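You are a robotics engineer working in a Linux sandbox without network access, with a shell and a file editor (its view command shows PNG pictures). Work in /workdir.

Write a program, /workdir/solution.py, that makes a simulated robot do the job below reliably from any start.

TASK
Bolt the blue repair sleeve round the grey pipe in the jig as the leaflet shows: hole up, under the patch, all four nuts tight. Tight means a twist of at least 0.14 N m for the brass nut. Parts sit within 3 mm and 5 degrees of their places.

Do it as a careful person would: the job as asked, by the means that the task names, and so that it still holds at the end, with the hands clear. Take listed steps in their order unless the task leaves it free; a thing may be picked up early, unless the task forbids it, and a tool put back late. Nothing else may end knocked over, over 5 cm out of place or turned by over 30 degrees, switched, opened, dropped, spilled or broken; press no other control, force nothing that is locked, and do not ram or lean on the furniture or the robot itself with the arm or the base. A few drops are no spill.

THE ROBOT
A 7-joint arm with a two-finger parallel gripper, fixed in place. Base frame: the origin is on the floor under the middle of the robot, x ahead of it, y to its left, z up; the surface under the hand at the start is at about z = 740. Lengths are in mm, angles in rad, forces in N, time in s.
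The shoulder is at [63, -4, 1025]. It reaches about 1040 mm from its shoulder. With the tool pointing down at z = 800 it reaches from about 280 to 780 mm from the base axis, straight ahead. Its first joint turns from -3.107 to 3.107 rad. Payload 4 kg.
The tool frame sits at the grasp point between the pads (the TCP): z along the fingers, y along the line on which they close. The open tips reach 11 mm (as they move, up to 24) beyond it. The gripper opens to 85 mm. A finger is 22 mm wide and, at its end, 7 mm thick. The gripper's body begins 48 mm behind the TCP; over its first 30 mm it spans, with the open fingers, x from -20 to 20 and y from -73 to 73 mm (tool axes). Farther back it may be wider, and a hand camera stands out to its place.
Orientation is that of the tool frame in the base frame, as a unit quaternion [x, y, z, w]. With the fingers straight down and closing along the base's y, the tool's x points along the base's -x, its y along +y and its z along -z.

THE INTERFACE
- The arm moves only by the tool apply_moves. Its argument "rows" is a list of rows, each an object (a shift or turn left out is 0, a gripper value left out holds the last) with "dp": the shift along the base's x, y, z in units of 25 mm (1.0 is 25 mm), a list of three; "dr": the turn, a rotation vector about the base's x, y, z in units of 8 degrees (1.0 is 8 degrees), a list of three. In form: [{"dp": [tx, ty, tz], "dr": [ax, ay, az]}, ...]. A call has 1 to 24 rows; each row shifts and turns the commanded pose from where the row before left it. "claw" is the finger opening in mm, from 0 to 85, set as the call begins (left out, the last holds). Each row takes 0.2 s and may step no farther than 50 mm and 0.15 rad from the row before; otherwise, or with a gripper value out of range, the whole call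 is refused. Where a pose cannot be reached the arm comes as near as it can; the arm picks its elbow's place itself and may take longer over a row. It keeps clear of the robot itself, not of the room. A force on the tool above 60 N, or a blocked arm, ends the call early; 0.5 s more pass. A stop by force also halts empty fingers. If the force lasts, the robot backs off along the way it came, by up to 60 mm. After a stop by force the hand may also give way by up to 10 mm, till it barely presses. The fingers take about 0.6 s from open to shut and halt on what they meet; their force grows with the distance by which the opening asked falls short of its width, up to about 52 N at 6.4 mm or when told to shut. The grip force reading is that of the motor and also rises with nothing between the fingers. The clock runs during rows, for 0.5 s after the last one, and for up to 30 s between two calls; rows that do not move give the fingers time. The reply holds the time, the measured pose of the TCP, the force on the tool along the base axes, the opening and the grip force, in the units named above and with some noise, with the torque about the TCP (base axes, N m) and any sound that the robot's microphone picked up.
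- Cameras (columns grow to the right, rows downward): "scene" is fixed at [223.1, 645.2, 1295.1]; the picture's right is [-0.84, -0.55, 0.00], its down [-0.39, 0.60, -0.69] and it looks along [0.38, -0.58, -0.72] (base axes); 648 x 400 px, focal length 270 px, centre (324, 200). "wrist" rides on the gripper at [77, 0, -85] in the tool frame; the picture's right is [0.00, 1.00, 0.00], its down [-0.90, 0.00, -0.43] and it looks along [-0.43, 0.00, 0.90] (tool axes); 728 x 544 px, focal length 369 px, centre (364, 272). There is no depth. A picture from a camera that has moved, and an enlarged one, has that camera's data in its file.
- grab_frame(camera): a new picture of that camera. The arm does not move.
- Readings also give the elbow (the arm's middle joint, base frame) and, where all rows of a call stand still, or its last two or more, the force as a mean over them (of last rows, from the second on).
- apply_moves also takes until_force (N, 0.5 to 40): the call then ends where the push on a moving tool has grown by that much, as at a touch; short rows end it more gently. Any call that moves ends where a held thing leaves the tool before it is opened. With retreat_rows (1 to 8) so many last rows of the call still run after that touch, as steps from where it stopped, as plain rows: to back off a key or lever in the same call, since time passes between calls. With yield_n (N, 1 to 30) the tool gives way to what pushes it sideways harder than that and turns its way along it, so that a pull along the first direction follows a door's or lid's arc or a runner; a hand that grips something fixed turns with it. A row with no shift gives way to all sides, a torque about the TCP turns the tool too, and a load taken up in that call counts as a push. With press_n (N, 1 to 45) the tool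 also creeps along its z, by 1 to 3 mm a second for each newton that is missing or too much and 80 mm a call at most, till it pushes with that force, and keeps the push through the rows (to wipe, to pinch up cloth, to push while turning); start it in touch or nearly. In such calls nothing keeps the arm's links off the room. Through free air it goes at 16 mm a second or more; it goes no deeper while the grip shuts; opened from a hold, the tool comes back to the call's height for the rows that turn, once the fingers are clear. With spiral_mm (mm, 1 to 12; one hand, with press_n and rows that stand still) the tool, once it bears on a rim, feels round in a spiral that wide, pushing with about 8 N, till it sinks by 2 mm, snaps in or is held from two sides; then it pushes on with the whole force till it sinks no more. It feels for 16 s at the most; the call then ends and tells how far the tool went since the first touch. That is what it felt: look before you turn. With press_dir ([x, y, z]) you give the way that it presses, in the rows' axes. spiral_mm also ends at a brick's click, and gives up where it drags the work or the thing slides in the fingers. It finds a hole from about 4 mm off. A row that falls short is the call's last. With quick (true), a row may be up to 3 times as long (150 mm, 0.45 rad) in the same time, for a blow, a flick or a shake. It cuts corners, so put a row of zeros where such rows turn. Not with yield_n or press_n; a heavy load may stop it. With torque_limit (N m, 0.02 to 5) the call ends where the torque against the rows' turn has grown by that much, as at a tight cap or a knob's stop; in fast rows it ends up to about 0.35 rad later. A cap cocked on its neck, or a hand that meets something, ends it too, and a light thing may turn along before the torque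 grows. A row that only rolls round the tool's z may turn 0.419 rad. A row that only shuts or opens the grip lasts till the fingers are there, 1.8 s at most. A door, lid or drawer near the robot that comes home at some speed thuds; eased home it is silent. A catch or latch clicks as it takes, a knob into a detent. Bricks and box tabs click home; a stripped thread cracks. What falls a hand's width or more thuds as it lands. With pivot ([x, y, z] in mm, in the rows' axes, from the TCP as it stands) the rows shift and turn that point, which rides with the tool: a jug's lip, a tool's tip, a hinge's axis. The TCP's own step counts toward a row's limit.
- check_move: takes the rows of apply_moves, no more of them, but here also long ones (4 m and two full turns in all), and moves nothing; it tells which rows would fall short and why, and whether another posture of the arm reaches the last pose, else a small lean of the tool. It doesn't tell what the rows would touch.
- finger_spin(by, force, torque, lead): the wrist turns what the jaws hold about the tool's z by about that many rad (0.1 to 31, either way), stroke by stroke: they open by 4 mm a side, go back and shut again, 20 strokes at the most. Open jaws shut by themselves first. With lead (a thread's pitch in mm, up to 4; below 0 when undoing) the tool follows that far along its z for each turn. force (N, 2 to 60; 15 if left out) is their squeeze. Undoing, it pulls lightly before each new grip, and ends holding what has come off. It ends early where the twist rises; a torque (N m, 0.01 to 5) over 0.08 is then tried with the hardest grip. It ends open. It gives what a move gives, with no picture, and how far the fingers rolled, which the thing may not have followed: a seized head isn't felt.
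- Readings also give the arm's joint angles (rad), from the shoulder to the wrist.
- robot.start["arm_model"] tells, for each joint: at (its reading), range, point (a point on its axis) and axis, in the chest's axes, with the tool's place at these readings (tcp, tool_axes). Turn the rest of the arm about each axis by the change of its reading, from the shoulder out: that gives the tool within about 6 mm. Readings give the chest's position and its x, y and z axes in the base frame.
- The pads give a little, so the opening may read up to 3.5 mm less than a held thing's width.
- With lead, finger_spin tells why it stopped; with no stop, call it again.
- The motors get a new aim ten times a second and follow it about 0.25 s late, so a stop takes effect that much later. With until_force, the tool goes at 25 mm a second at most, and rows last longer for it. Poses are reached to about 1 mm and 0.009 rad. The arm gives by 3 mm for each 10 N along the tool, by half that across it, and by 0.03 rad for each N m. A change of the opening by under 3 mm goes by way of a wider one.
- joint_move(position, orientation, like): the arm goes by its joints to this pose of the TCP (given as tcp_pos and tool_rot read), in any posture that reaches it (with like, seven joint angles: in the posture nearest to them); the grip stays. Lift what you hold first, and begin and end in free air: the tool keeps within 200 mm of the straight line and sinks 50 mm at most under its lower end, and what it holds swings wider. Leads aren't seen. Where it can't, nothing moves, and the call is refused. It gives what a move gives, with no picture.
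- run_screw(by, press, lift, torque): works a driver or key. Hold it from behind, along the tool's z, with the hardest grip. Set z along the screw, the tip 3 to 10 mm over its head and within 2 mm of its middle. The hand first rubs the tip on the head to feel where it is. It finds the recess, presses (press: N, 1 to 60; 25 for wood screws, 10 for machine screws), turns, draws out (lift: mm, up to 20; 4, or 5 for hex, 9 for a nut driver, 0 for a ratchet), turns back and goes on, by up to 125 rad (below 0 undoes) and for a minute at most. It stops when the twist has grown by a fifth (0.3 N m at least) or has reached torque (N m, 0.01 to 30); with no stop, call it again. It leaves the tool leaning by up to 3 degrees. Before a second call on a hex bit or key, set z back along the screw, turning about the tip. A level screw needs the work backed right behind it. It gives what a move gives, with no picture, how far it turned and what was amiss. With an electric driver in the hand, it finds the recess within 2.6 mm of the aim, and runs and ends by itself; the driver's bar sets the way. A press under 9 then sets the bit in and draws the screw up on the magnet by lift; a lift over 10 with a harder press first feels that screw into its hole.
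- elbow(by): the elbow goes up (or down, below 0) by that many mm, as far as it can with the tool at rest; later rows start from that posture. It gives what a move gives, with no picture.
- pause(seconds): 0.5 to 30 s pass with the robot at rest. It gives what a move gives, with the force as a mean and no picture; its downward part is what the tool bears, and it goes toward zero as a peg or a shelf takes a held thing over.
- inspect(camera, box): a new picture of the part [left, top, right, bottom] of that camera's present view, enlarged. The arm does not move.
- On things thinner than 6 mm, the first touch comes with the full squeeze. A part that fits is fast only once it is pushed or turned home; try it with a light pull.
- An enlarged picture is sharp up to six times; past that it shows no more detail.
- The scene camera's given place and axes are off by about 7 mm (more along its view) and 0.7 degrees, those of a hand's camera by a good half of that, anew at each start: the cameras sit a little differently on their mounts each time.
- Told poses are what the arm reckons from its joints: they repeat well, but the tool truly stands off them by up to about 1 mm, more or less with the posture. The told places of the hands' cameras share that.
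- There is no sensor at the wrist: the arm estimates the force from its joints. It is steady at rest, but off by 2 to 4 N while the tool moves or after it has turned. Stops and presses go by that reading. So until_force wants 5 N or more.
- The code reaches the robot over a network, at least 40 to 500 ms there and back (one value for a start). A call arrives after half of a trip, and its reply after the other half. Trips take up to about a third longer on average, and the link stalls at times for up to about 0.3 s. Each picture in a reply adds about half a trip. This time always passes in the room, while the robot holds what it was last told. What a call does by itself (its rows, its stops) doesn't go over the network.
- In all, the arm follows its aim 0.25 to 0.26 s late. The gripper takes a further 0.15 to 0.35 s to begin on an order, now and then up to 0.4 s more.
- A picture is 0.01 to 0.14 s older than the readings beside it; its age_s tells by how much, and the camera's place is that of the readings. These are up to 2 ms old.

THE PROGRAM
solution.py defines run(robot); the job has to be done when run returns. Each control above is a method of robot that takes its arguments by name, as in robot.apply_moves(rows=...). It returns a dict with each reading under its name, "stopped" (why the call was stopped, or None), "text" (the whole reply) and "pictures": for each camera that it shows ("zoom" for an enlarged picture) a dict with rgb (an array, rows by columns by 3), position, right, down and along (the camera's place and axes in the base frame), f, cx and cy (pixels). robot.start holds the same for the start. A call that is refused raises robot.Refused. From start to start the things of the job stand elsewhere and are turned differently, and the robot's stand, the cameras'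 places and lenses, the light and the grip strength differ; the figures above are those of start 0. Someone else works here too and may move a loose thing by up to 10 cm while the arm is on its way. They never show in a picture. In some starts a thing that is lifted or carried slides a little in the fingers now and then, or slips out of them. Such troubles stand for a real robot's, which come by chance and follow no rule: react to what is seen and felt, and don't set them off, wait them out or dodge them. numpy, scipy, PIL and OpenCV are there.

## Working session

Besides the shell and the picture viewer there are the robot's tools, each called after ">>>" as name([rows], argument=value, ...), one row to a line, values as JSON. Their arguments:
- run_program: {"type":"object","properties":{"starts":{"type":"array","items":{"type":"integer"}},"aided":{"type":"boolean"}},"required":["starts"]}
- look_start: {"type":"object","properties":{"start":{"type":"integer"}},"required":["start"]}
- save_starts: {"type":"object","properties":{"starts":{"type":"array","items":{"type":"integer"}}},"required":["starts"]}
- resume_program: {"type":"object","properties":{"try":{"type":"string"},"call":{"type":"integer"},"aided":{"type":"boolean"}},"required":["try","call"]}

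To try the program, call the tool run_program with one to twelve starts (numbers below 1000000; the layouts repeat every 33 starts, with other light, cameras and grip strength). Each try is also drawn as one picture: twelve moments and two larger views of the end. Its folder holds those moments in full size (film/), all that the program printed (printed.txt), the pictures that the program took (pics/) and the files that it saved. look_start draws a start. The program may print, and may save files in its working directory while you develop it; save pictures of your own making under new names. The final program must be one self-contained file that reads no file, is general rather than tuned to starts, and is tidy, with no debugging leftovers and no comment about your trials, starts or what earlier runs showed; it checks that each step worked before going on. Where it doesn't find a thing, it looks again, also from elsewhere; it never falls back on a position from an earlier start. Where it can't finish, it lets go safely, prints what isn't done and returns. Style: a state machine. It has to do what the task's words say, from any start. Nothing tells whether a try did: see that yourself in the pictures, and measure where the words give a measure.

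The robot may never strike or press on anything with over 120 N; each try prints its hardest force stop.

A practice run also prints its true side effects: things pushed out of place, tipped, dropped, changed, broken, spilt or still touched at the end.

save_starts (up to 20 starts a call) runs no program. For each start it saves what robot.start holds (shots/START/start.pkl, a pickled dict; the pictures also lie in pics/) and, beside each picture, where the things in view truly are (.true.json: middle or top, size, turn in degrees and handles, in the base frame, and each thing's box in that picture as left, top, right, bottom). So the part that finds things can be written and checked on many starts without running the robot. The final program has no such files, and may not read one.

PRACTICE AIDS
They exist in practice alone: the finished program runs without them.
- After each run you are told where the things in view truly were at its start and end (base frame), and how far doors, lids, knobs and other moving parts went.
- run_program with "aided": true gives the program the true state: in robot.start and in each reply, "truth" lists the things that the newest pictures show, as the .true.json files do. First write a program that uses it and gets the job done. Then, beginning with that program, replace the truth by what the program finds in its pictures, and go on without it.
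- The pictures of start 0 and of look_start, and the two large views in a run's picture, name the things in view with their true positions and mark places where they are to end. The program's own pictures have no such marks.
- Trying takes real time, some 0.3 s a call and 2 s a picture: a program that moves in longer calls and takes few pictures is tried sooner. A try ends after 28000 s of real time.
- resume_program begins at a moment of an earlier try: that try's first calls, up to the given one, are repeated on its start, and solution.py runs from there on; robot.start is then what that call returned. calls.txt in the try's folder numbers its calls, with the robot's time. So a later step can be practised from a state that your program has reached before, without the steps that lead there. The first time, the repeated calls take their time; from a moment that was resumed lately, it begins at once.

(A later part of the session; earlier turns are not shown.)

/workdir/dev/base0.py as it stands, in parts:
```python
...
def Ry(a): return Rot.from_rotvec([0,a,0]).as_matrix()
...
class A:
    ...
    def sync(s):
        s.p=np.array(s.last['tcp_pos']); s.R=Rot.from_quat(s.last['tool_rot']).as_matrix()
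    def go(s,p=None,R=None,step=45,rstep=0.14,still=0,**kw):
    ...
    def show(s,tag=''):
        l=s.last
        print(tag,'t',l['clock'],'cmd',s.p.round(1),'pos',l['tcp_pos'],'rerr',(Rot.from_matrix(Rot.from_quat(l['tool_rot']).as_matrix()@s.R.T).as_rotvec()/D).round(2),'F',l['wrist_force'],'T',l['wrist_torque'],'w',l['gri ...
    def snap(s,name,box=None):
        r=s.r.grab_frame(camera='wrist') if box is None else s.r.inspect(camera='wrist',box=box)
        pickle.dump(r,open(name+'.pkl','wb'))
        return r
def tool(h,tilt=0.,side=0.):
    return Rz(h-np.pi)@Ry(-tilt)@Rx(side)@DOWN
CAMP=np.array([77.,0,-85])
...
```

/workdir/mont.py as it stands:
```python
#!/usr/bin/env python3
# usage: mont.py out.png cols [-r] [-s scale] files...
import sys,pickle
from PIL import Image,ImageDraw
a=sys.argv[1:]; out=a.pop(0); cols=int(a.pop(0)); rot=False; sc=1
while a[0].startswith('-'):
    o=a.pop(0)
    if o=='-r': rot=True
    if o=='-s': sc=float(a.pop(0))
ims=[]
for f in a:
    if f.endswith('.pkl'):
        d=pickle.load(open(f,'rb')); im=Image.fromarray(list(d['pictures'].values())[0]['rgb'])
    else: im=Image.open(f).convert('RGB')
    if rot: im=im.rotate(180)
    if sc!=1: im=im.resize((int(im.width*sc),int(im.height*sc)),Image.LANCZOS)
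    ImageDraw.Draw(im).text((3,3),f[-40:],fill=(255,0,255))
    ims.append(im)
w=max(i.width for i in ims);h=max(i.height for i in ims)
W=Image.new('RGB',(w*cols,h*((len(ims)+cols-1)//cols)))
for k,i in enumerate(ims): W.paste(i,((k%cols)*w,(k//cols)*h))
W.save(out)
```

View /workdir/pics/a.png

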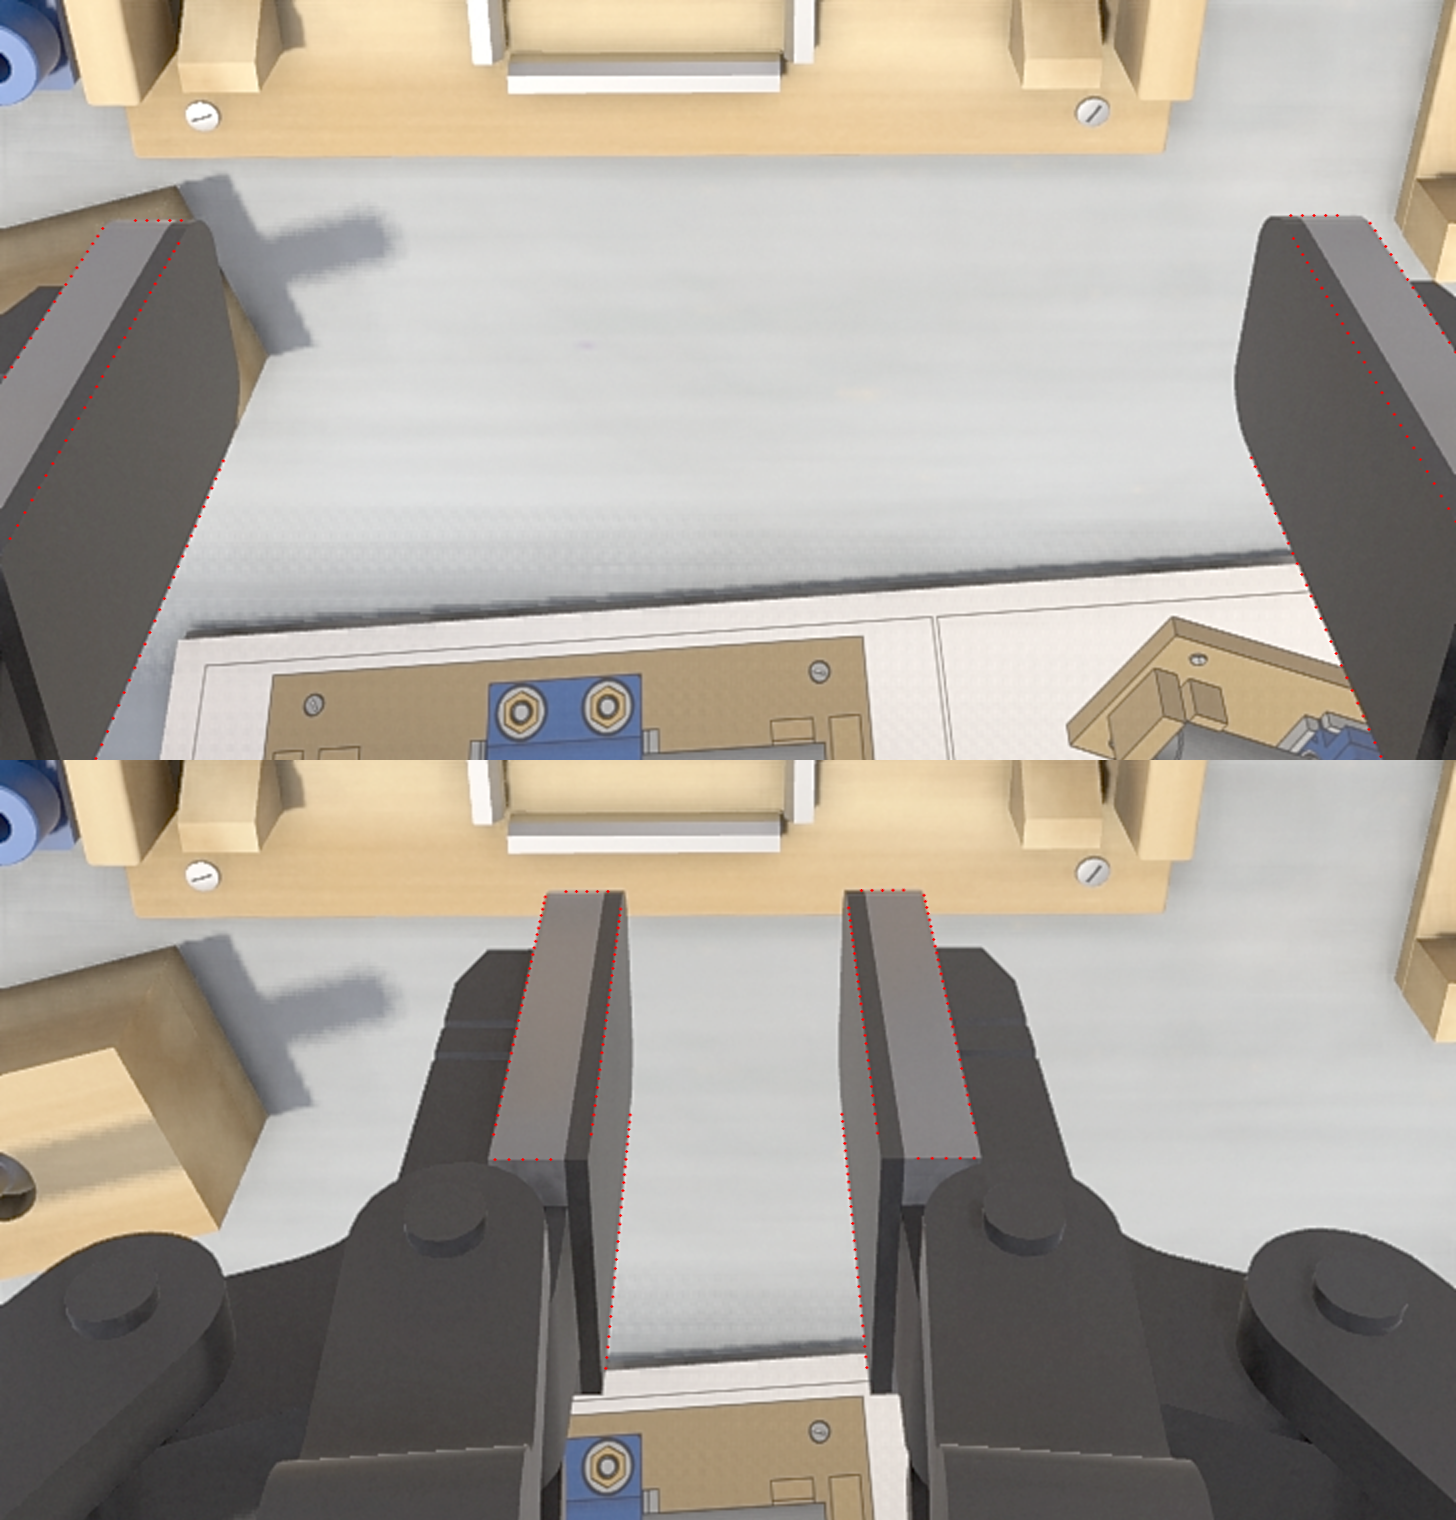

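```bash
cd /workdir; cat dev/base0.py - > solution.py <<'E'
def run(robot):
    a=A(robot)
    for i,(x,y) in enumerate([(560,60),(560,240),(560,420),(540,600)]):
        tilt=[0,-5,-15,-25][i]
        R=Ry(-8*D)@tool(90*D,tilt*D); ang=13*D
        ray=np.array([-np.sin(ang),0,np.cos(ang)])
        p=np.array([x,y,740])-R@(CAMP+400*ray)
        if i==0:
            r=robot.joint_move(position=p.tolist(),orientation=Rot.from_matrix(R).as_quat().tolist(),like=[0.1,0.5,0,1.4,0,1.3,1.4])
            a.last=r; a.sync(); print(r['text'][-330:] if 0 else r['joint angles'])
        a.go(p,R,still=1); a.show(); a.snap('s%d'%i)
    pickle.dump(robot.start,open('start.pkl','wb'))
    if abs(robot.start['tcp_pos'][0]-367.8)<.2:
        print(robot.check_move(rows=[{'dp':[0,-5,0]},{'dp':[0,0,-5]}]))
        print(robot.check_move(rows=[{'dp':[0,-5,0]},{'dp':[20,0,-5]}]))
        print(robot.check_move(rows=[{'dr':[0,0,10]}]*4))
        r=robot.apply_moves(rows=[{'dp':[0,1,1]}]*12); print(r['text'],r['stopped'],r.keys())
E
```

```text
(no output)
```

>>> run_program(starts=[0,1,2,3,4,5,6], aided=true)

```text
start 0: the program ran to its end; ended at 19 s after 13 calls; force stops 0; side effects: none; picture: runs/005_start0/film.png
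truly, at the start (base frame, mm): studded lower shell middle [441.0, 131.0, 766.0], turned 142.0 degrees; holed grey pipe middle [416.0, 507.0, 753.0], turned 16.0 degrees; rubber patch middle [408.0, 389.0, 748.0], turned 34.0 degrees; arched upper shell middle [585.0, 101.0, 750.0], turned -78.0 degrees; thick washer middle [516.0, 374.0, 767.0], turned -82.0 degrees; thick washer middle [521.0, 334.0, 767.0], turned -82.0 degrees; thick washer middle [527.0, 295.0, 767.0], turned -82.0 degrees; thick washer middle [533.0, 255.0, 767.0], turned -82.0 degrees; brass nut middle [476.0, 368.0, 771.0], turned -82.0 degrees; brass nut middle [482.0, 328.0, 771.0], turned -82.0 degrees; brass nut middle [488.0, 289.0, 771.0], turned -82.0 degrees; brass nut middle [493.0, 249.0, 771.0], turned -82.0 degrees; peg board middle [504.0, 312.0, 755.0], turned -82.0 degrees; purple drip tube middle [379.0, 550.0, 744.0]; pipe rest middle [545.0, 512.0, 752.0], turned 21.0 degrees; purple plug middle [481.0, 558.0, 747.0], turned -72.0 degrees
truly, at the end (base frame, mm): studded lower shell middle [441.0, 131.0, 766.0], turned 142.0 degrees; holed grey pipe middle [416.0, 507.0, 753.0], turned 16.0 degrees; rubber patch middle [408.0, 389.0, 748.0], turned 34.0 degrees; arched upper shell middle [585.0, 101.0, 750.0], turned -78.0 degrees; thick washer middle [516.0, 374.0, 767.0], turned -82.0 degrees; thick washer middle [521.0, 334.0, 767.0], turned -82.0 degrees; thick washer middle [527.0, 295.0, 767.0], turned -82.0 degrees; brass nut middle [476.0, 368.0, 771.0], turned -82.0 degrees; brass nut middle [482.0, 328.0, 771.0], turned -82.0 degrees; brass nut middle [488.0, 289.0, 771.0], turned -82.0 degrees; purple plug middle [466.0, 604.0, 747.0], turned -72.0 degrees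; purple plug middle [481.0, 558.0, 747.0], turned -72.0 degrees; orange plug middle [561.0, 632.0, 747.0], turned -90.0 degrees; orange drip tube middle [462.0, 656.0, 744.0]; orange plug middle [561.0, 680.0, 747.0], turned -90.0 degrees; pipe rest middle [545.0, 512.0, 752.0], turned 21.0 degrees
[766.0, 769.0]}, {'name': 'thick washer', 'centre': [521.0, 334.0, 767.0], 'size': [19.0, 19.0, 3.0], 'yaw': -82.0, 'tilt': 0, 'foot_top_z': [766.0, 769.0]}, {'name': 'thick washer', 'centre': [527.0, 295.0, 767.0], 'size': [19.0, 19.0, 3.0], 'yaw': -82.0, 'tilt': 0, 'foot_top_z': [766.0, 769.0]}, {'name': 'thick washer', 'centre': [533.0, 255.0, 767.0], 'size': [19.0, 19.0, 3.0], 'yaw': -82.0, 'tilt': 0, 'foot_top_z': [766.0, 769.0]}, {'name': 'brass nut', 'centre': [476.0, 368.0, 771.0], 'size': [13.0, 15.0, 10.0], 'yaw': -82.0, 'tilt': 0, 'foot_top_z': [766.0, 776.0]}, {'name': 'brass nut', 'centre': [482.0, 328.0, 771.0], 'size': [13.0, 15.0, 10.0], 'yaw': -82.0, 'tilt': 0, 'foot_top_z': [766.0, 776.0]}, {'name': 'brass nut', 'centre': [488.0, 289.0, 771.0], 'size': [13.0, 15.0, 10.0], 'yaw': -82.0, 'tilt': 0, 'foot_top_z': [766.0, 776.0]}, {'name': 'brass nut', 'centre': [493.0, 249.0, 771.0], 'size': [13.0, 15.0, 10.0], 'yaw': -82.0, 'tilt': 0, 'foot_top_z': [766.0, 776.0]}, {'name': 'pipe rest', 'centre': [545.0, 512.0, 752.0], 'size': [140.0, 44.0, 24.0], 'yaw': 21.0, 'tilt': 0, 'foot_top_z': [740.0, 764.0]}, {'name': 'purple plug', 'centre': [481.0, 558.0, 747.0], 'size': [14.0, 14.0, 41.0], 'yaw': -72.0, 'tilt': 90, 'foot_top_z': [740.0, 754.0]}, {'name': 'purple plug', 'centre': [466.0, 604.0, 747.0], 'size': [14.0, 14.0, 41.0], 'yaw': -72.0, 'tilt': 90, 'foot_top_z': [740.0, 754.0]}, {'name': 'purple drip tube', 'centre': [379.0, 550.0, 744.0], 'corners': [[314.0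, 546.0, 743.0], [324.0, 515.0, 743.0], [461.0, 552.0, 747.0], [446.0, 598.0, 747.0]], 'top_z': 747.0}], 'pictures': {}}
clock: 18.8
tcp_pos: [499.7, 606.8, 1142.4]
tool_rot: [0.678, 0.698, 0.205, -0.104]
wrist_force: [1.9, 0.4, 3.3]
wrist_torque: [0.01, 0.42, 0.28]
gripper_width: 85.3
gripper_force: 0.1
joint angles: [0.867, 0.993, -0.202, 0.035, 0.024, 1.681, 0.668]
elbow: [291.9, 265.0, 1256.0]
out of reach, approached as far as the arm can: row 6 (row 6: joint 4 at its end (1 is at the shoulder); short by 37.0 mm and 0.0 rad)
joints allow a turn about the tool's z of: [3.665, -2.269]
chest position: [-0.1, 0.1, 1024.7]
chest axes: [[1.0, 0.0, 0.0], [0.0, 1.0, 0.0], [0.0, 0.0, 1.0]] None dict_keys(['stopped', 'text', 'clock', 'tcp_pos', 'tool_rot', 'wrist_force', 'wrist_torque', 'gripper_width', 'gripper_force', 'joint angles', 'elbow', 'out of reach, approached as far as the arm can', "joints allow a turn about the tool's z of", 'chest position', 'chest axes', 'truth', 'pictures'])

start 1: the program ran to its end; ended at 12 s after 9 calls; force stops 0; side effects: none; picture: runs/005_start1/film.png
truly, at the start (base frame, mm): studded lower shell middle [396.0, 80.0, 766.0], turned -40.0 degrees; holed grey pipe middle [455.0, 220.0, 753.0], turned 87.0 degrees; rubber patch middle [371.0, 385.0, 748.0], turned -68.0 degrees; arched upper shell middle [558.0, 60.0, 750.0], turned -180.0 degrees; thick washer middle [421.0, 288.0, 767.0], turned -112.0 degrees; thick washer middle [407.0, 251.0, 767.0], turned -112.0 degrees; thick washer middle [392.0, 214.0, 767.0], turned -112.0 degrees; thick washer middle [377.0, 177.0, 767.0], turned -112.0 degrees; brass nut middle [384.0, 303.0, 771.0], turned -112.0 degrees; brass nut middle [369.0,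 266.0, 771.0], turned -112.0 degrees; brass nut middle [355.0, 229.0, 771.0], turned -112.0 degrees; brass nut middle [340.0, 192.0, 771.0], turned -112.0 degrees; peg board middle [381.0, 240.0, 755.0], turned -112.0 degrees; tee socket wrench middle [656.0, 80.0, 808.0], turned -74.0 degrees; wrench block middle [656.0, 80.0, 760.0], turned -74.0 degrees; pipe rest middle [560.0, 430.0, 752.0], turned 0.0 degrees
truly, at the end (base frame, mm): studded lower shell middle [396.0, 80.0, 766.0], turned -40.0 degrees; holed grey pipe middle [455.0, 220.0, 753.0], turned 87.0 degrees; rubber patch middle [371.0, 385.0, 748.0], turned -68.0 degrees; arched upper shell middle [558.0, 60.0, 750.0], turned -180.0 degrees; thick washer middle [421.0, 288.0, 767.0], turned -112.0 degrees; thick washer middle [407.0, 251.0, 767.0], turned -112.0 degrees; brass nut middle [384.0, 303.0, 771.0], turned -112.0 degrees; purple plug middle [511.0, 490.0, 747.0], turned -90.0 degrees; purple plug middle [511.0, 538.0, 747.0], turned -90.0 degrees; pipe rest middle [560.0, 430.0, 752.0], turned 0.0 degrees; orange plug middle [511.0, 582.0, 747.0], turned -90.0 degrees; purple drip tube middle [412.0, 514.0, 744.0]; orange plug middle [511.0, 630.0, 747.0], turned -90.0 degrees; orange drip tube middle [412.0, 606.0, 744.0]; white plug middle [511.0, 674.0, 747.0], turned -90.0 degrees; white drip tube middle [412.0, 698.0, 744.0]
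[0.038, 0.291, -0.176, 1.545, 0.084, 1.176, 1.333]
 t 5.3 cmd [ 517.6   73.  1041.8] pos [517.7, 73.2, 1041.5] rerr [ 0.06 -0.03  0.25] F [-5.0, -3.1, -2.0] T [0.23, -0.86, 0.17] w 85.2 0.1 None
 t 7.4 cmd [ 517.6  226.4 1041.8] pos [517.3, 226.3, 1042.1] rerr [-0.05  0.12  0.06] F [-5.4, -3.8, -3.4] T [0.46, -0.97, 0.07] w 85.2 0.1 None
 t 9.4 cmd [ 518.6  353.7 1034.8] pos [518.1, 353.4, 1035.4] rerr [-0.03 -0.04  0.17] F [-4.2, -3.6, 0.8] T [0.27, -0.71, -0.02] w 85.2 0.0 None
 t 11.5 cmd [ 500.8  483.  1018.9] pos [500.1, 483.2, 1019.2] rerr [-0.22  0.02  0.38] F [-4.8, -3.4, -0.8] T [0.29, -0.88, -0.19] w 85.2 0.1 None

start 2: the program ran to its end; ended at 10 s after 9 calls; force stops 0; side effects: none; picture: runs/005_start2/film.png
truly, at the start (base frame, mm): studded lower shell middle [522.0, 57.0, 766.0], turned -116.0 degrees; holed grey pipe middle [495.0, 439.0, 757.0], turned -114.0 degrees; rubber patch middle [422.0, 370.0, 748.0], turned -111.0 degrees; arched upper shell middle [650.0, 59.0, 750.0], turned -88.0 degrees; thick washer middle [553.0, 269.0, 767.0], turned -106.0 degrees; thick washer middle [542.0, 230.0, 767.0], turned -106.0 degrees; thick washer middle [531.0, 192.0, 767.0], turned -106.0 degrees; thick washer middle [520.0, 153.0, 767.0], turned -106.0 degrees; brass nut middle [514.0, 280.0, 771.0], turned -106.0 degrees; brass nut middle [503.0, 241.0, 771.0], turned -106.0 degrees; brass nut middle [493.0, 202.0, 771.0], turned -106.0 degrees; brass nut middle [482.0, 164.0, 771.0], turned -106.0 degrees; peg board middle [517.0, 216.0, 755.0], turned -106.0 degrees; tee socket wrench middle [742.0, 21.0, 808.0], turned -94.0 degrees; pipe rest middle [636.0, 431.0, 752.0], turned 1.0 degrees; wrench block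 middle [742.0, 21.0, 760.0], turned -94.0 degrees
truly, at the end (base frame, mm): studded lower shell middle [522.0, 57.0, 766.0], turned -116.0 degrees; holed grey pipe middle [495.0, 439.0, 757.0], turned -114.0 degrees; rubber patch middle [422.0, 370.0, 748.0], turned -111.0 degrees; arched upper shell middle [650.0, 59.0, 750.0], turned -88.0 degrees; thick washer middle [553.0, 269.0, 767.0], turned -106.0 degrees; brass nut middle [514.0, 280.0, 771.0], turned -106.0 degrees; purple drip tube middle [487.0, 513.0, 744.0]; purple plug middle [587.0, 491.0, 747.0], turned -89.0 degrees; purple plug middle [586.0, 539.0, 747.0], turned -89.0 degrees; orange drip tube middle [512.0, 606.0, 744.0]; orange plug middle [611.0, 582.0, 747.0], turned -90.0 degrees; pipe rest middle [636.0, 431.0, 752.0], turned 1.0 degrees; orange plug middle [611.0, 630.0, 747.0], turned -90.0 degrees; white plug middle [611.0, 674.0, 747.0], turned -90.0 degrees; white drip tube middle [512.0, 698.0, 744.0]; white plug middle [611.0, 722.0, 747.0], turned -90.0 degrees
[0.03, 0.291, -0.187, 1.543, 0.084, 1.176, 1.342]
 t 4.9 cmd [ 517.6   73.  1041.8] pos [517.3, 73.0, 1041.6] rerr [-0.23 -0.36 -0.18] F [0.0, 1.0, -5.4] T [-0.47, -0.39, -0.1] w 85.2 0.1 None
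 t 6.6 cmd [ 517.6  226.4 1041.8] pos [517.8, 227.4, 1041.6] rerr [-0.27 -0.11 -0.29] F [0.9, -1.7, -3.1] T [0.09, -0.14, -0.03] w 85.2 0.1 None
 t 8.2 cmd [ 518.6  353.7 1034.8] pos [518.3, 354.6, 1035.2] rerr [-0.08  0.09 -0.15] F [4.6, -1.0, -4.2] T [0.07, 0.37, 0.14] w 85.2 0.0 None
 t 9.8 cmd [ 500.8  483.  1018.9] pos [500.6, 483.3, 1019.2] rerr [-0.35  0.13 -0.11] F [3.7, 0.5, -4.3] T [-0.09, 0.1, 0.02] w 85.2 0.2 None

start 3: the program ran to its end; ended at 10 s after 9 calls; force stops 0; side effects: none; picture: runs/005_start3/film.png
truly, at the start (base frame, mm): studded lower shell middle [599.0, 126.0, 766.0], turned 160.0 degrees; holed grey pipe middle [577.0, 280.0, 753.0], turned 103.0 degrees; rubber patch middle [805.0, 343.0, 748.0], turned -145.0 degrees; arched upper shell middle [700.0, 98.0, 750.0], turned -170.0 degrees; thick washer middle [518.0, 357.0, 767.0], turned -90.0 degrees; thick washer middle [518.0, 317.0, 767.0], turned -90.0 degrees; thick washer middle [518.0, 277.0, 767.0], turned -90.0 degrees; thick washer middle [518.0, 237.0, 767.0], turned -90.0 degrees; brass nut middle [478.0, 357.0, 771.0], turned -90.0 degrees; brass nut middle [478.0, 317.0, 771.0], turned -90.0 degrees; brass nut middle [478.0, 277.0, 771.0], turned -90.0 degrees; brass nut middle [478.0, 237.0, 771.0], turned -90.0 degrees; peg board middle [498.0, 297.0, 755.0], turned -90.0 degrees; purple drip tube middle [562.0, 564.0, 744.0]
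truly, at the end (base frame, mm): studded lower shell middle [599.0, 126.0, 766.0], turned 160.0 degrees; holed grey pipe middle [577.0, 280.0, 753.0], turned 103.0 degrees; rubber patch middle [805.0, 343.0, 748.0], turned -145.0 degrees; arched upper shell middle [700.0, 98.0, 750.0], turned -170.0 degrees; thick washer middle [518.0, 357.0, 767.0], turned -90.0 degrees; thick washer middle [518.0, 317.0, 767.0], turned -90.0 degrees; thick washer middle [518.0, 277.0, 767.0], turned -90.0 degrees; brass nut middle [478.0, 357.0, 771.0], turned -90.0 degrees; brass nut middle [478.0, 317.0, 771.0], turned -90.0 degrees; brass nut middle [478.0, 277.0, 771.0], turned -90.0 degrees; purple drip tube middle [562.0, 564.0, 744.0]; purple plug middle [661.0, 540.0, 747.0], turned -90.0 degrees; peg board middle [498.0, 297.0, 755.0], turned -90.0 degrees; purple plug middle [661.0, 588.0, 747.0], turned -90.0 degrees; orange drip tube middle [562.0, 656.0, 744.0]; pipe rest middle [710.0, 480.0, 752.0], turned 0.0 degrees
[0.075, 0.288, -0.127, 1.545, 0.068, 1.176, 1.351]
 t 4.6 cmd [ 517.6   73.  1041.8] pos [517.2, 73.9, 1042.6] rerr [ 0.05 -0.03  0.41] F [-0.7, 4.8, 1.3] T [-1.14, -0.17, 0.0] w 85.2 0.0 None
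 t 6.5 cmd [ 517.6  226.4 1041.8] pos [517.6, 227.4, 1041.4] rerr [-0.05 -0.04  0.13] F [0.0, 2.8, 0.6] T [-0.74, -0.15, 0.2] w 85.2 0.1 None
 t 8.2 cmd [ 518.6  353.7 1034.8] pos [518.0, 354.8, 1034.6] rerr [-0.02 -0.2   0.15] F [-1.9, 2.3, 2.4] T [-0.73, -0.43, 0.07] w 85.2 0.0 None
 t 9.7 cmd [ 500.8  483.  1018.9] pos [500.1, 483.7, 1018.9] rerr [-0.29 -0.34  0.13] F [1.4, 1.3, 4.1] T [-0.71, 0.08, 0.19] w 85.2 0.0 None

start 4: the program ran to its end; ended at 12 s after 9 calls; force stops 0; side effects: none; picture: runs/005_start4/film.png
truly, at the start (base frame, mm): studded lower shell middle [450.0, 76.0, 766.0], turned 16.0 degrees; holed grey pipe middle [590.0, 627.0, 756.0], turned -12.0 degrees; rubber patch middle [760.0, 305.0, 748.0], turned 34.0 degrees; arched upper shell middle [582.0, 107.0, 750.0], turned -50.0 degrees; thick washer middle [537.0, 348.0, 767.0], turned -89.0 degrees; thick washer middle [538.0, 308.0, 767.0], turned -89.0 degrees; thick washer middle [539.0, 268.0, 767.0], turned -89.0 degrees; thick washer middle [539.0, 228.0, 767.0], turned -89.0 degrees; brass nut middle [497.0, 347.0, 771.0], turned -89.0 degrees; brass nut middle [498.0, 307.0, 771.0], turned -89.0 degrees; brass nut middle [499.0, 267.0, 771.0], turned -89.0 degrees; brass nut middle [499.0, 227.0, 771.0], turned -89.0 degrees; tee socket wrench middle [722.0, 83.0, 808.0], turned -118.0 degrees; wrench block middle [722.0, 83.0, 760.0], turned -118.0 degrees; peg board middle [518.0, 288.0, 755.0], turned -89.0 degrees
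truly, at the end (base frame, mm): studded lower shell middle [450.0, 76.0, 766.0], turned 16.0 degrees; holed grey pipe middle [590.0, 627.0, 756.0], turned -12.0 degrees; rubber patch middle [760.0, 305.0, 748.0], turned 34.0 degrees; arched upper shell middle [582.0, 107.0, 750.0], turned -50.0 degrees; thick washer middle [537.0, 348.0, 767.0], turned -89.0 degrees; thick washer middle [538.0, 308.0, 767.0], turned -89.0 degrees; thick washer middle [539.0, 268.0, 767.0], turned -89.0 degrees; brass nut middle [497.0, 347.0, 771.0], turned -89.0 degrees; brass nut middle [498.0, 307.0, 771.0], turned -89.0 degrees; pipe rest middle [639.0, 517.0, 752.0], turned -24.0 degrees; purple plug middle [619.0, 592.0, 747.0], turned -114.0 degrees; purple drip tube middle [539.0, 654.0, 744.0]; peg board middle [518.0, 288.0, 755.0], turned -89.0 degrees; purple plug middle [640.0, 637.0, 747.0], turned -113.0 degrees; orange plug middle [646.0, 662.0, 747.0], turned -117.0 degrees; white plug middle [592.0, 706.0, 748.0], turned -99.0 degrees
[0.033, 0.293, -0.187, 1.539, 0.089, 1.18, 1.335]
 t 5.4 cmd [ 517.6   73.  1041.8] pos [517.1, 72.5, 1041.6] rerr [-0.01  0.05  0.08] F [2.0, 1.2, -1.6] T [0.08, 0.23, -0.11] w 85.3 0.0 None
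 t 7.5 cmd [ 517.6  226.4 1041.8] pos [517.6, 226.1, 1041.2] rerr [-0.1  -0.11 -0.28] F [2.2, 0.4, -1.2] T [0.39, 0.14, -0.09] w 85.3 0.0 None
 t 9.5 cmd [ 518.6  353.7 1034.8] pos [517.8, 352.9, 1034.7] rerr [-0.09 -0.1  -0.01] F [1.7, 1.4, -1.2] T [0.35, 0.22, -0.05] w 85.3 0.1 None
 t 11.5 cmd [ 500.8  483.  1018.9] pos [500.2, 483.0, 1018.9] rerr [-0.08  0.1  -0.35] F [1.6, 0.5, -1.4] T [0.23, 0.22, -0.06] w 85.3 0.0 None

start 5: the program ran to its end; ended at 18 s after 9 calls; force stops 0; side effects: none; picture: runs/005_start5/film.png
truly, at the start (base frame, mm): studded lower shell middle [597.0, 61.0, 766.0], turned -50.0 degrees; holed grey pipe middle [495.0, 455.0, 753.0], turned 105.0 degrees; rubber patch middle [477.0, 398.0, 748.0], turned 97.0 degrees; arched upper shell middle [792.0, 282.0, 750.0], turned 11.0 degrees; tee socket wrench middle [735.0, 49.0, 808.0], turned -103.0 degrees
truly, at the end (base frame, mm): studded lower shell middle [597.0, 61.0, 766.0], turned -50.0 degrees; holed grey pipe middle [495.0, 455.0, 753.0], turned 105.0 degrees; rubber patch middle [477.0, 398.0, 748.0], turned 97.0 degrees; arched upper shell middle [792.0, 282.0, 750.0], turned 11.0 degrees; thick washer middle [557.0, 286.0, 767.0], turned -94.0 degrees; thick washer middle [554.0, 246.0, 767.0], turned -94.0 degrees; brass nut middle [517.0, 289.0, 771.0], turned -94.0 degrees; brass nut middle [514.0, 249.0, 771.0], turned -94.0 degrees; purple drip tube middle [563.0, 514.0, 744.0]; orange drip tube middle [562.0, 606.0, 744.0]; purple plug middle [661.0, 490.0, 747.0], turned -90.0 degrees; purple plug middle [661.0, 538.0, 747.0], turned -90.0 degrees; orange plug middle [661.0, 582.0, 747.0], turned -90.0 degrees; orange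 plug middle [661.0, 630.0, 747.0], turned -90.0 degrees; pipe rest middle [710.0, 430.0, 752.0], turned 0.0 degrees; white drip tube middle [562.0, 698.0, 744.0]
[0.052, 0.288, -0.155, 1.545, 0.075, 1.176, 1.347]
 t 12.4 cmd [ 517.6   73.  1041.8] pos [517.1, 74.1, 1042.1] rerr [-0.32  0.05 -0.02] F [2.3, -3.1, -1.4] T [0.11, 0.13, -0.68] w 85.1 0.0 None
 t 14.3 cmd [ 517.6  226.4 1041.8] pos [517.7, 227.0, 1041.7] rerr [-0.21  0.12  0.05] F [1.2, -2.6, -1.4] T [0.15, -0.02, -0.42] w 85.1 0.0 None
 t 15.9 cmd [ 518.6  353.7 1034.8] pos [518.3, 354.0, 1034.9] rerr [-0.34 -0.02 -0.02] F [2.0, -3.4, -0.4] T [0.16, 0.17, -0.59] w 85.1 0.1 None
 t 18.2 cmd [ 500.8  483.  1018.9] pos [500.5, 483.4, 1019.4] rerr [-0.19 -0.03 -0.13] F [2.6, -3.2, -0.8] T [0.21, 0.18, -0.3] w 85.1 0.1 None

start 6: the program ran to its end; ended at 10 s after 9 calls; force stops 0; side effects: none; picture: runs/005_start6/film.png
truly, at the start (base frame, mm): studded lower shell middle [472.0, 133.0, 766.0], turned -123.0 degrees; holed grey pipe middle [730.0, 343.0, 753.0], turned -78.0 degrees; rubber patch middle [499.0, 457.0, 748.0], turned 77.0 degrees; arched upper shell middle [616.0, 89.0, 750.0], turned 49.0 degrees; thick washer middle [498.0, 373.0, 767.0], turned -72.0 degrees; thick washer middle [510.0, 334.0, 767.0], turned -72.0 degrees; thick washer middle [523.0, 296.0, 767.0], turned -72.0 degrees; thick washer middle [535.0, 258.0, 767.0], turned -72.0 degrees; brass nut middle [460.0, 361.0, 771.0], turned -72.0 degrees; brass nut middle [472.0, 322.0, 771.0], turned -72.0 degrees; brass nut middle [484.0, 284.0, 771.0], turned -72.0 degrees; brass nut middle [496.0, 246.0, 771.0], turned -72.0 degrees; tee socket wrench middle [751.0, 142.0, 808.0], turned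 -77.0 degrees; wrench block middle [751.0, 142.0, 760.0], turned -77.0 degrees; peg board middle [497.0, 309.0, 755.0], turned -72.0 degrees
truly, at the end (base frame, mm): studded lower shell middle [472.0, 133.0, 766.0], turned -123.0 degrees; holed grey pipe middle [730.0, 343.0, 753.0], turned -78.0 degrees; rubber patch middle [499.0, 457.0, 748.0], turned 77.0 degrees; arched upper shell middle [616.0, 89.0, 750.0], turned 49.0 degrees; thick washer middle [498.0, 373.0, 767.0], turned -72.0 degrees; thick washer middle [510.0, 334.0, 767.0], turned -72.0 degrees; thick washer middle [523.0, 296.0, 767.0], turned -72.0 degrees; thick washer middle [535.0, 258.0, 767.0], turned -72.0 degrees; brass nut middle [460.0, 361.0, 771.0], turned -72.0 degrees; brass nut middle [472.0, 322.0, 771.0], turned -72.0 degrees; brass nut middle [484.0, 284.0, 771.0], turned -72.0 degrees; purple drip tube middle [512.0, 564.0, 744.0]; purple plug middle [611.0, 540.0, 747.0], turned -90.0 degrees; purple plug middle [611.0, 588.0, 747.0], turned -90.0 degrees; pipe rest middle [660.0, 480.0, 752.0], turned 0.0 degrees; peg board middle [497.0, 309.0, 755.0], turned -72.0 degrees
[0.061, 0.291, -0.148, 1.539, 0.077, 1.183, 1.347]
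 t 5.4 cmd [ 517.6   73.  1041.8] pos [517.0, 73.0, 1041.6] rerr [0.32 0.05 0.1 ] F [-0.7, 1.0, 1.0] T [-0.12, 0.12, 0.08] w 85.2 0.1 None
 t 7.1 cmd [ 517.6  226.4 1041.8] pos [517.6, 227.4, 1041.2] rerr [-0.02 -0.19 -0.28] F [-1.0, 1.3, 1.7] T [-0.02, 0.16, 0.09] w 85.2 0.2 None
 t 8.6 cmd [ 518.6  353.7 1034.8] pos [517.9, 353.8, 1034.4] rerr [-0.25 -0.1  -0.02] F [-1.2, 0.7, 1.8] T [-0.23, 0.07, -0.04] w 85.2 0.0 None
 t 10.2 cmd [ 500.8  483.  1018.9] pos [500.5, 483.4, 1018.8] rerr [ 0.22 -0.28 -0.08] F [-1.6, 1.2, 1.1] T [-0.1, 0.08, -0.04] w 85.2 0.1 None
```

```bash
cd /workdir; grep "^{'stopped" runs/005_start0/printed.txt | sed "s/, 'truth'.*//"; sed -i 's/; a.show(); a.snap/; a.snap/; s/; print(r\[.text.\]\[-330:\].*//' solution.py; ./mont.py pics/a.png 3 -s 0.8 runs/005_start3/s{0,1,2}.pkl runs/005_start4/s{1,2,3}.pkl runs/005_start5/s{0,1,2}.pkl
```

```text
{'stopped': None, 'text': 'every row is in reach', 'every row is in reach': ''
{'stopped': None, 'text': 'would fall short: row 2 (row 2: joint 4 at its end (1 is at the shoulder); short by 236.0 mm and 0.0 rad; no clear posture reaches the last pose from here)', 'would fall short': 'row 2 (row 2: joint 4 at its end (1 is at the shoulder); short by 236.0 mm and 0.0 rad; no clear posture reaches the last pose from here)'
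{'stopped': None, 'text': 'would fall short: row 1, 2, 3, 4 (row 1: joint 4, 6 at its end (1 is at the shoulder); short by 0.0 mm and 0.157 rad; another posture of the arm reaches the last pose)', 'would fall short': 'row 1, 2, 3, 4 (row 1: joint 4, 6 at its end (1 is at the shoulder); short by 0.0 mm and 0.157 rad; another posture of the arm reaches the last pose)'
```

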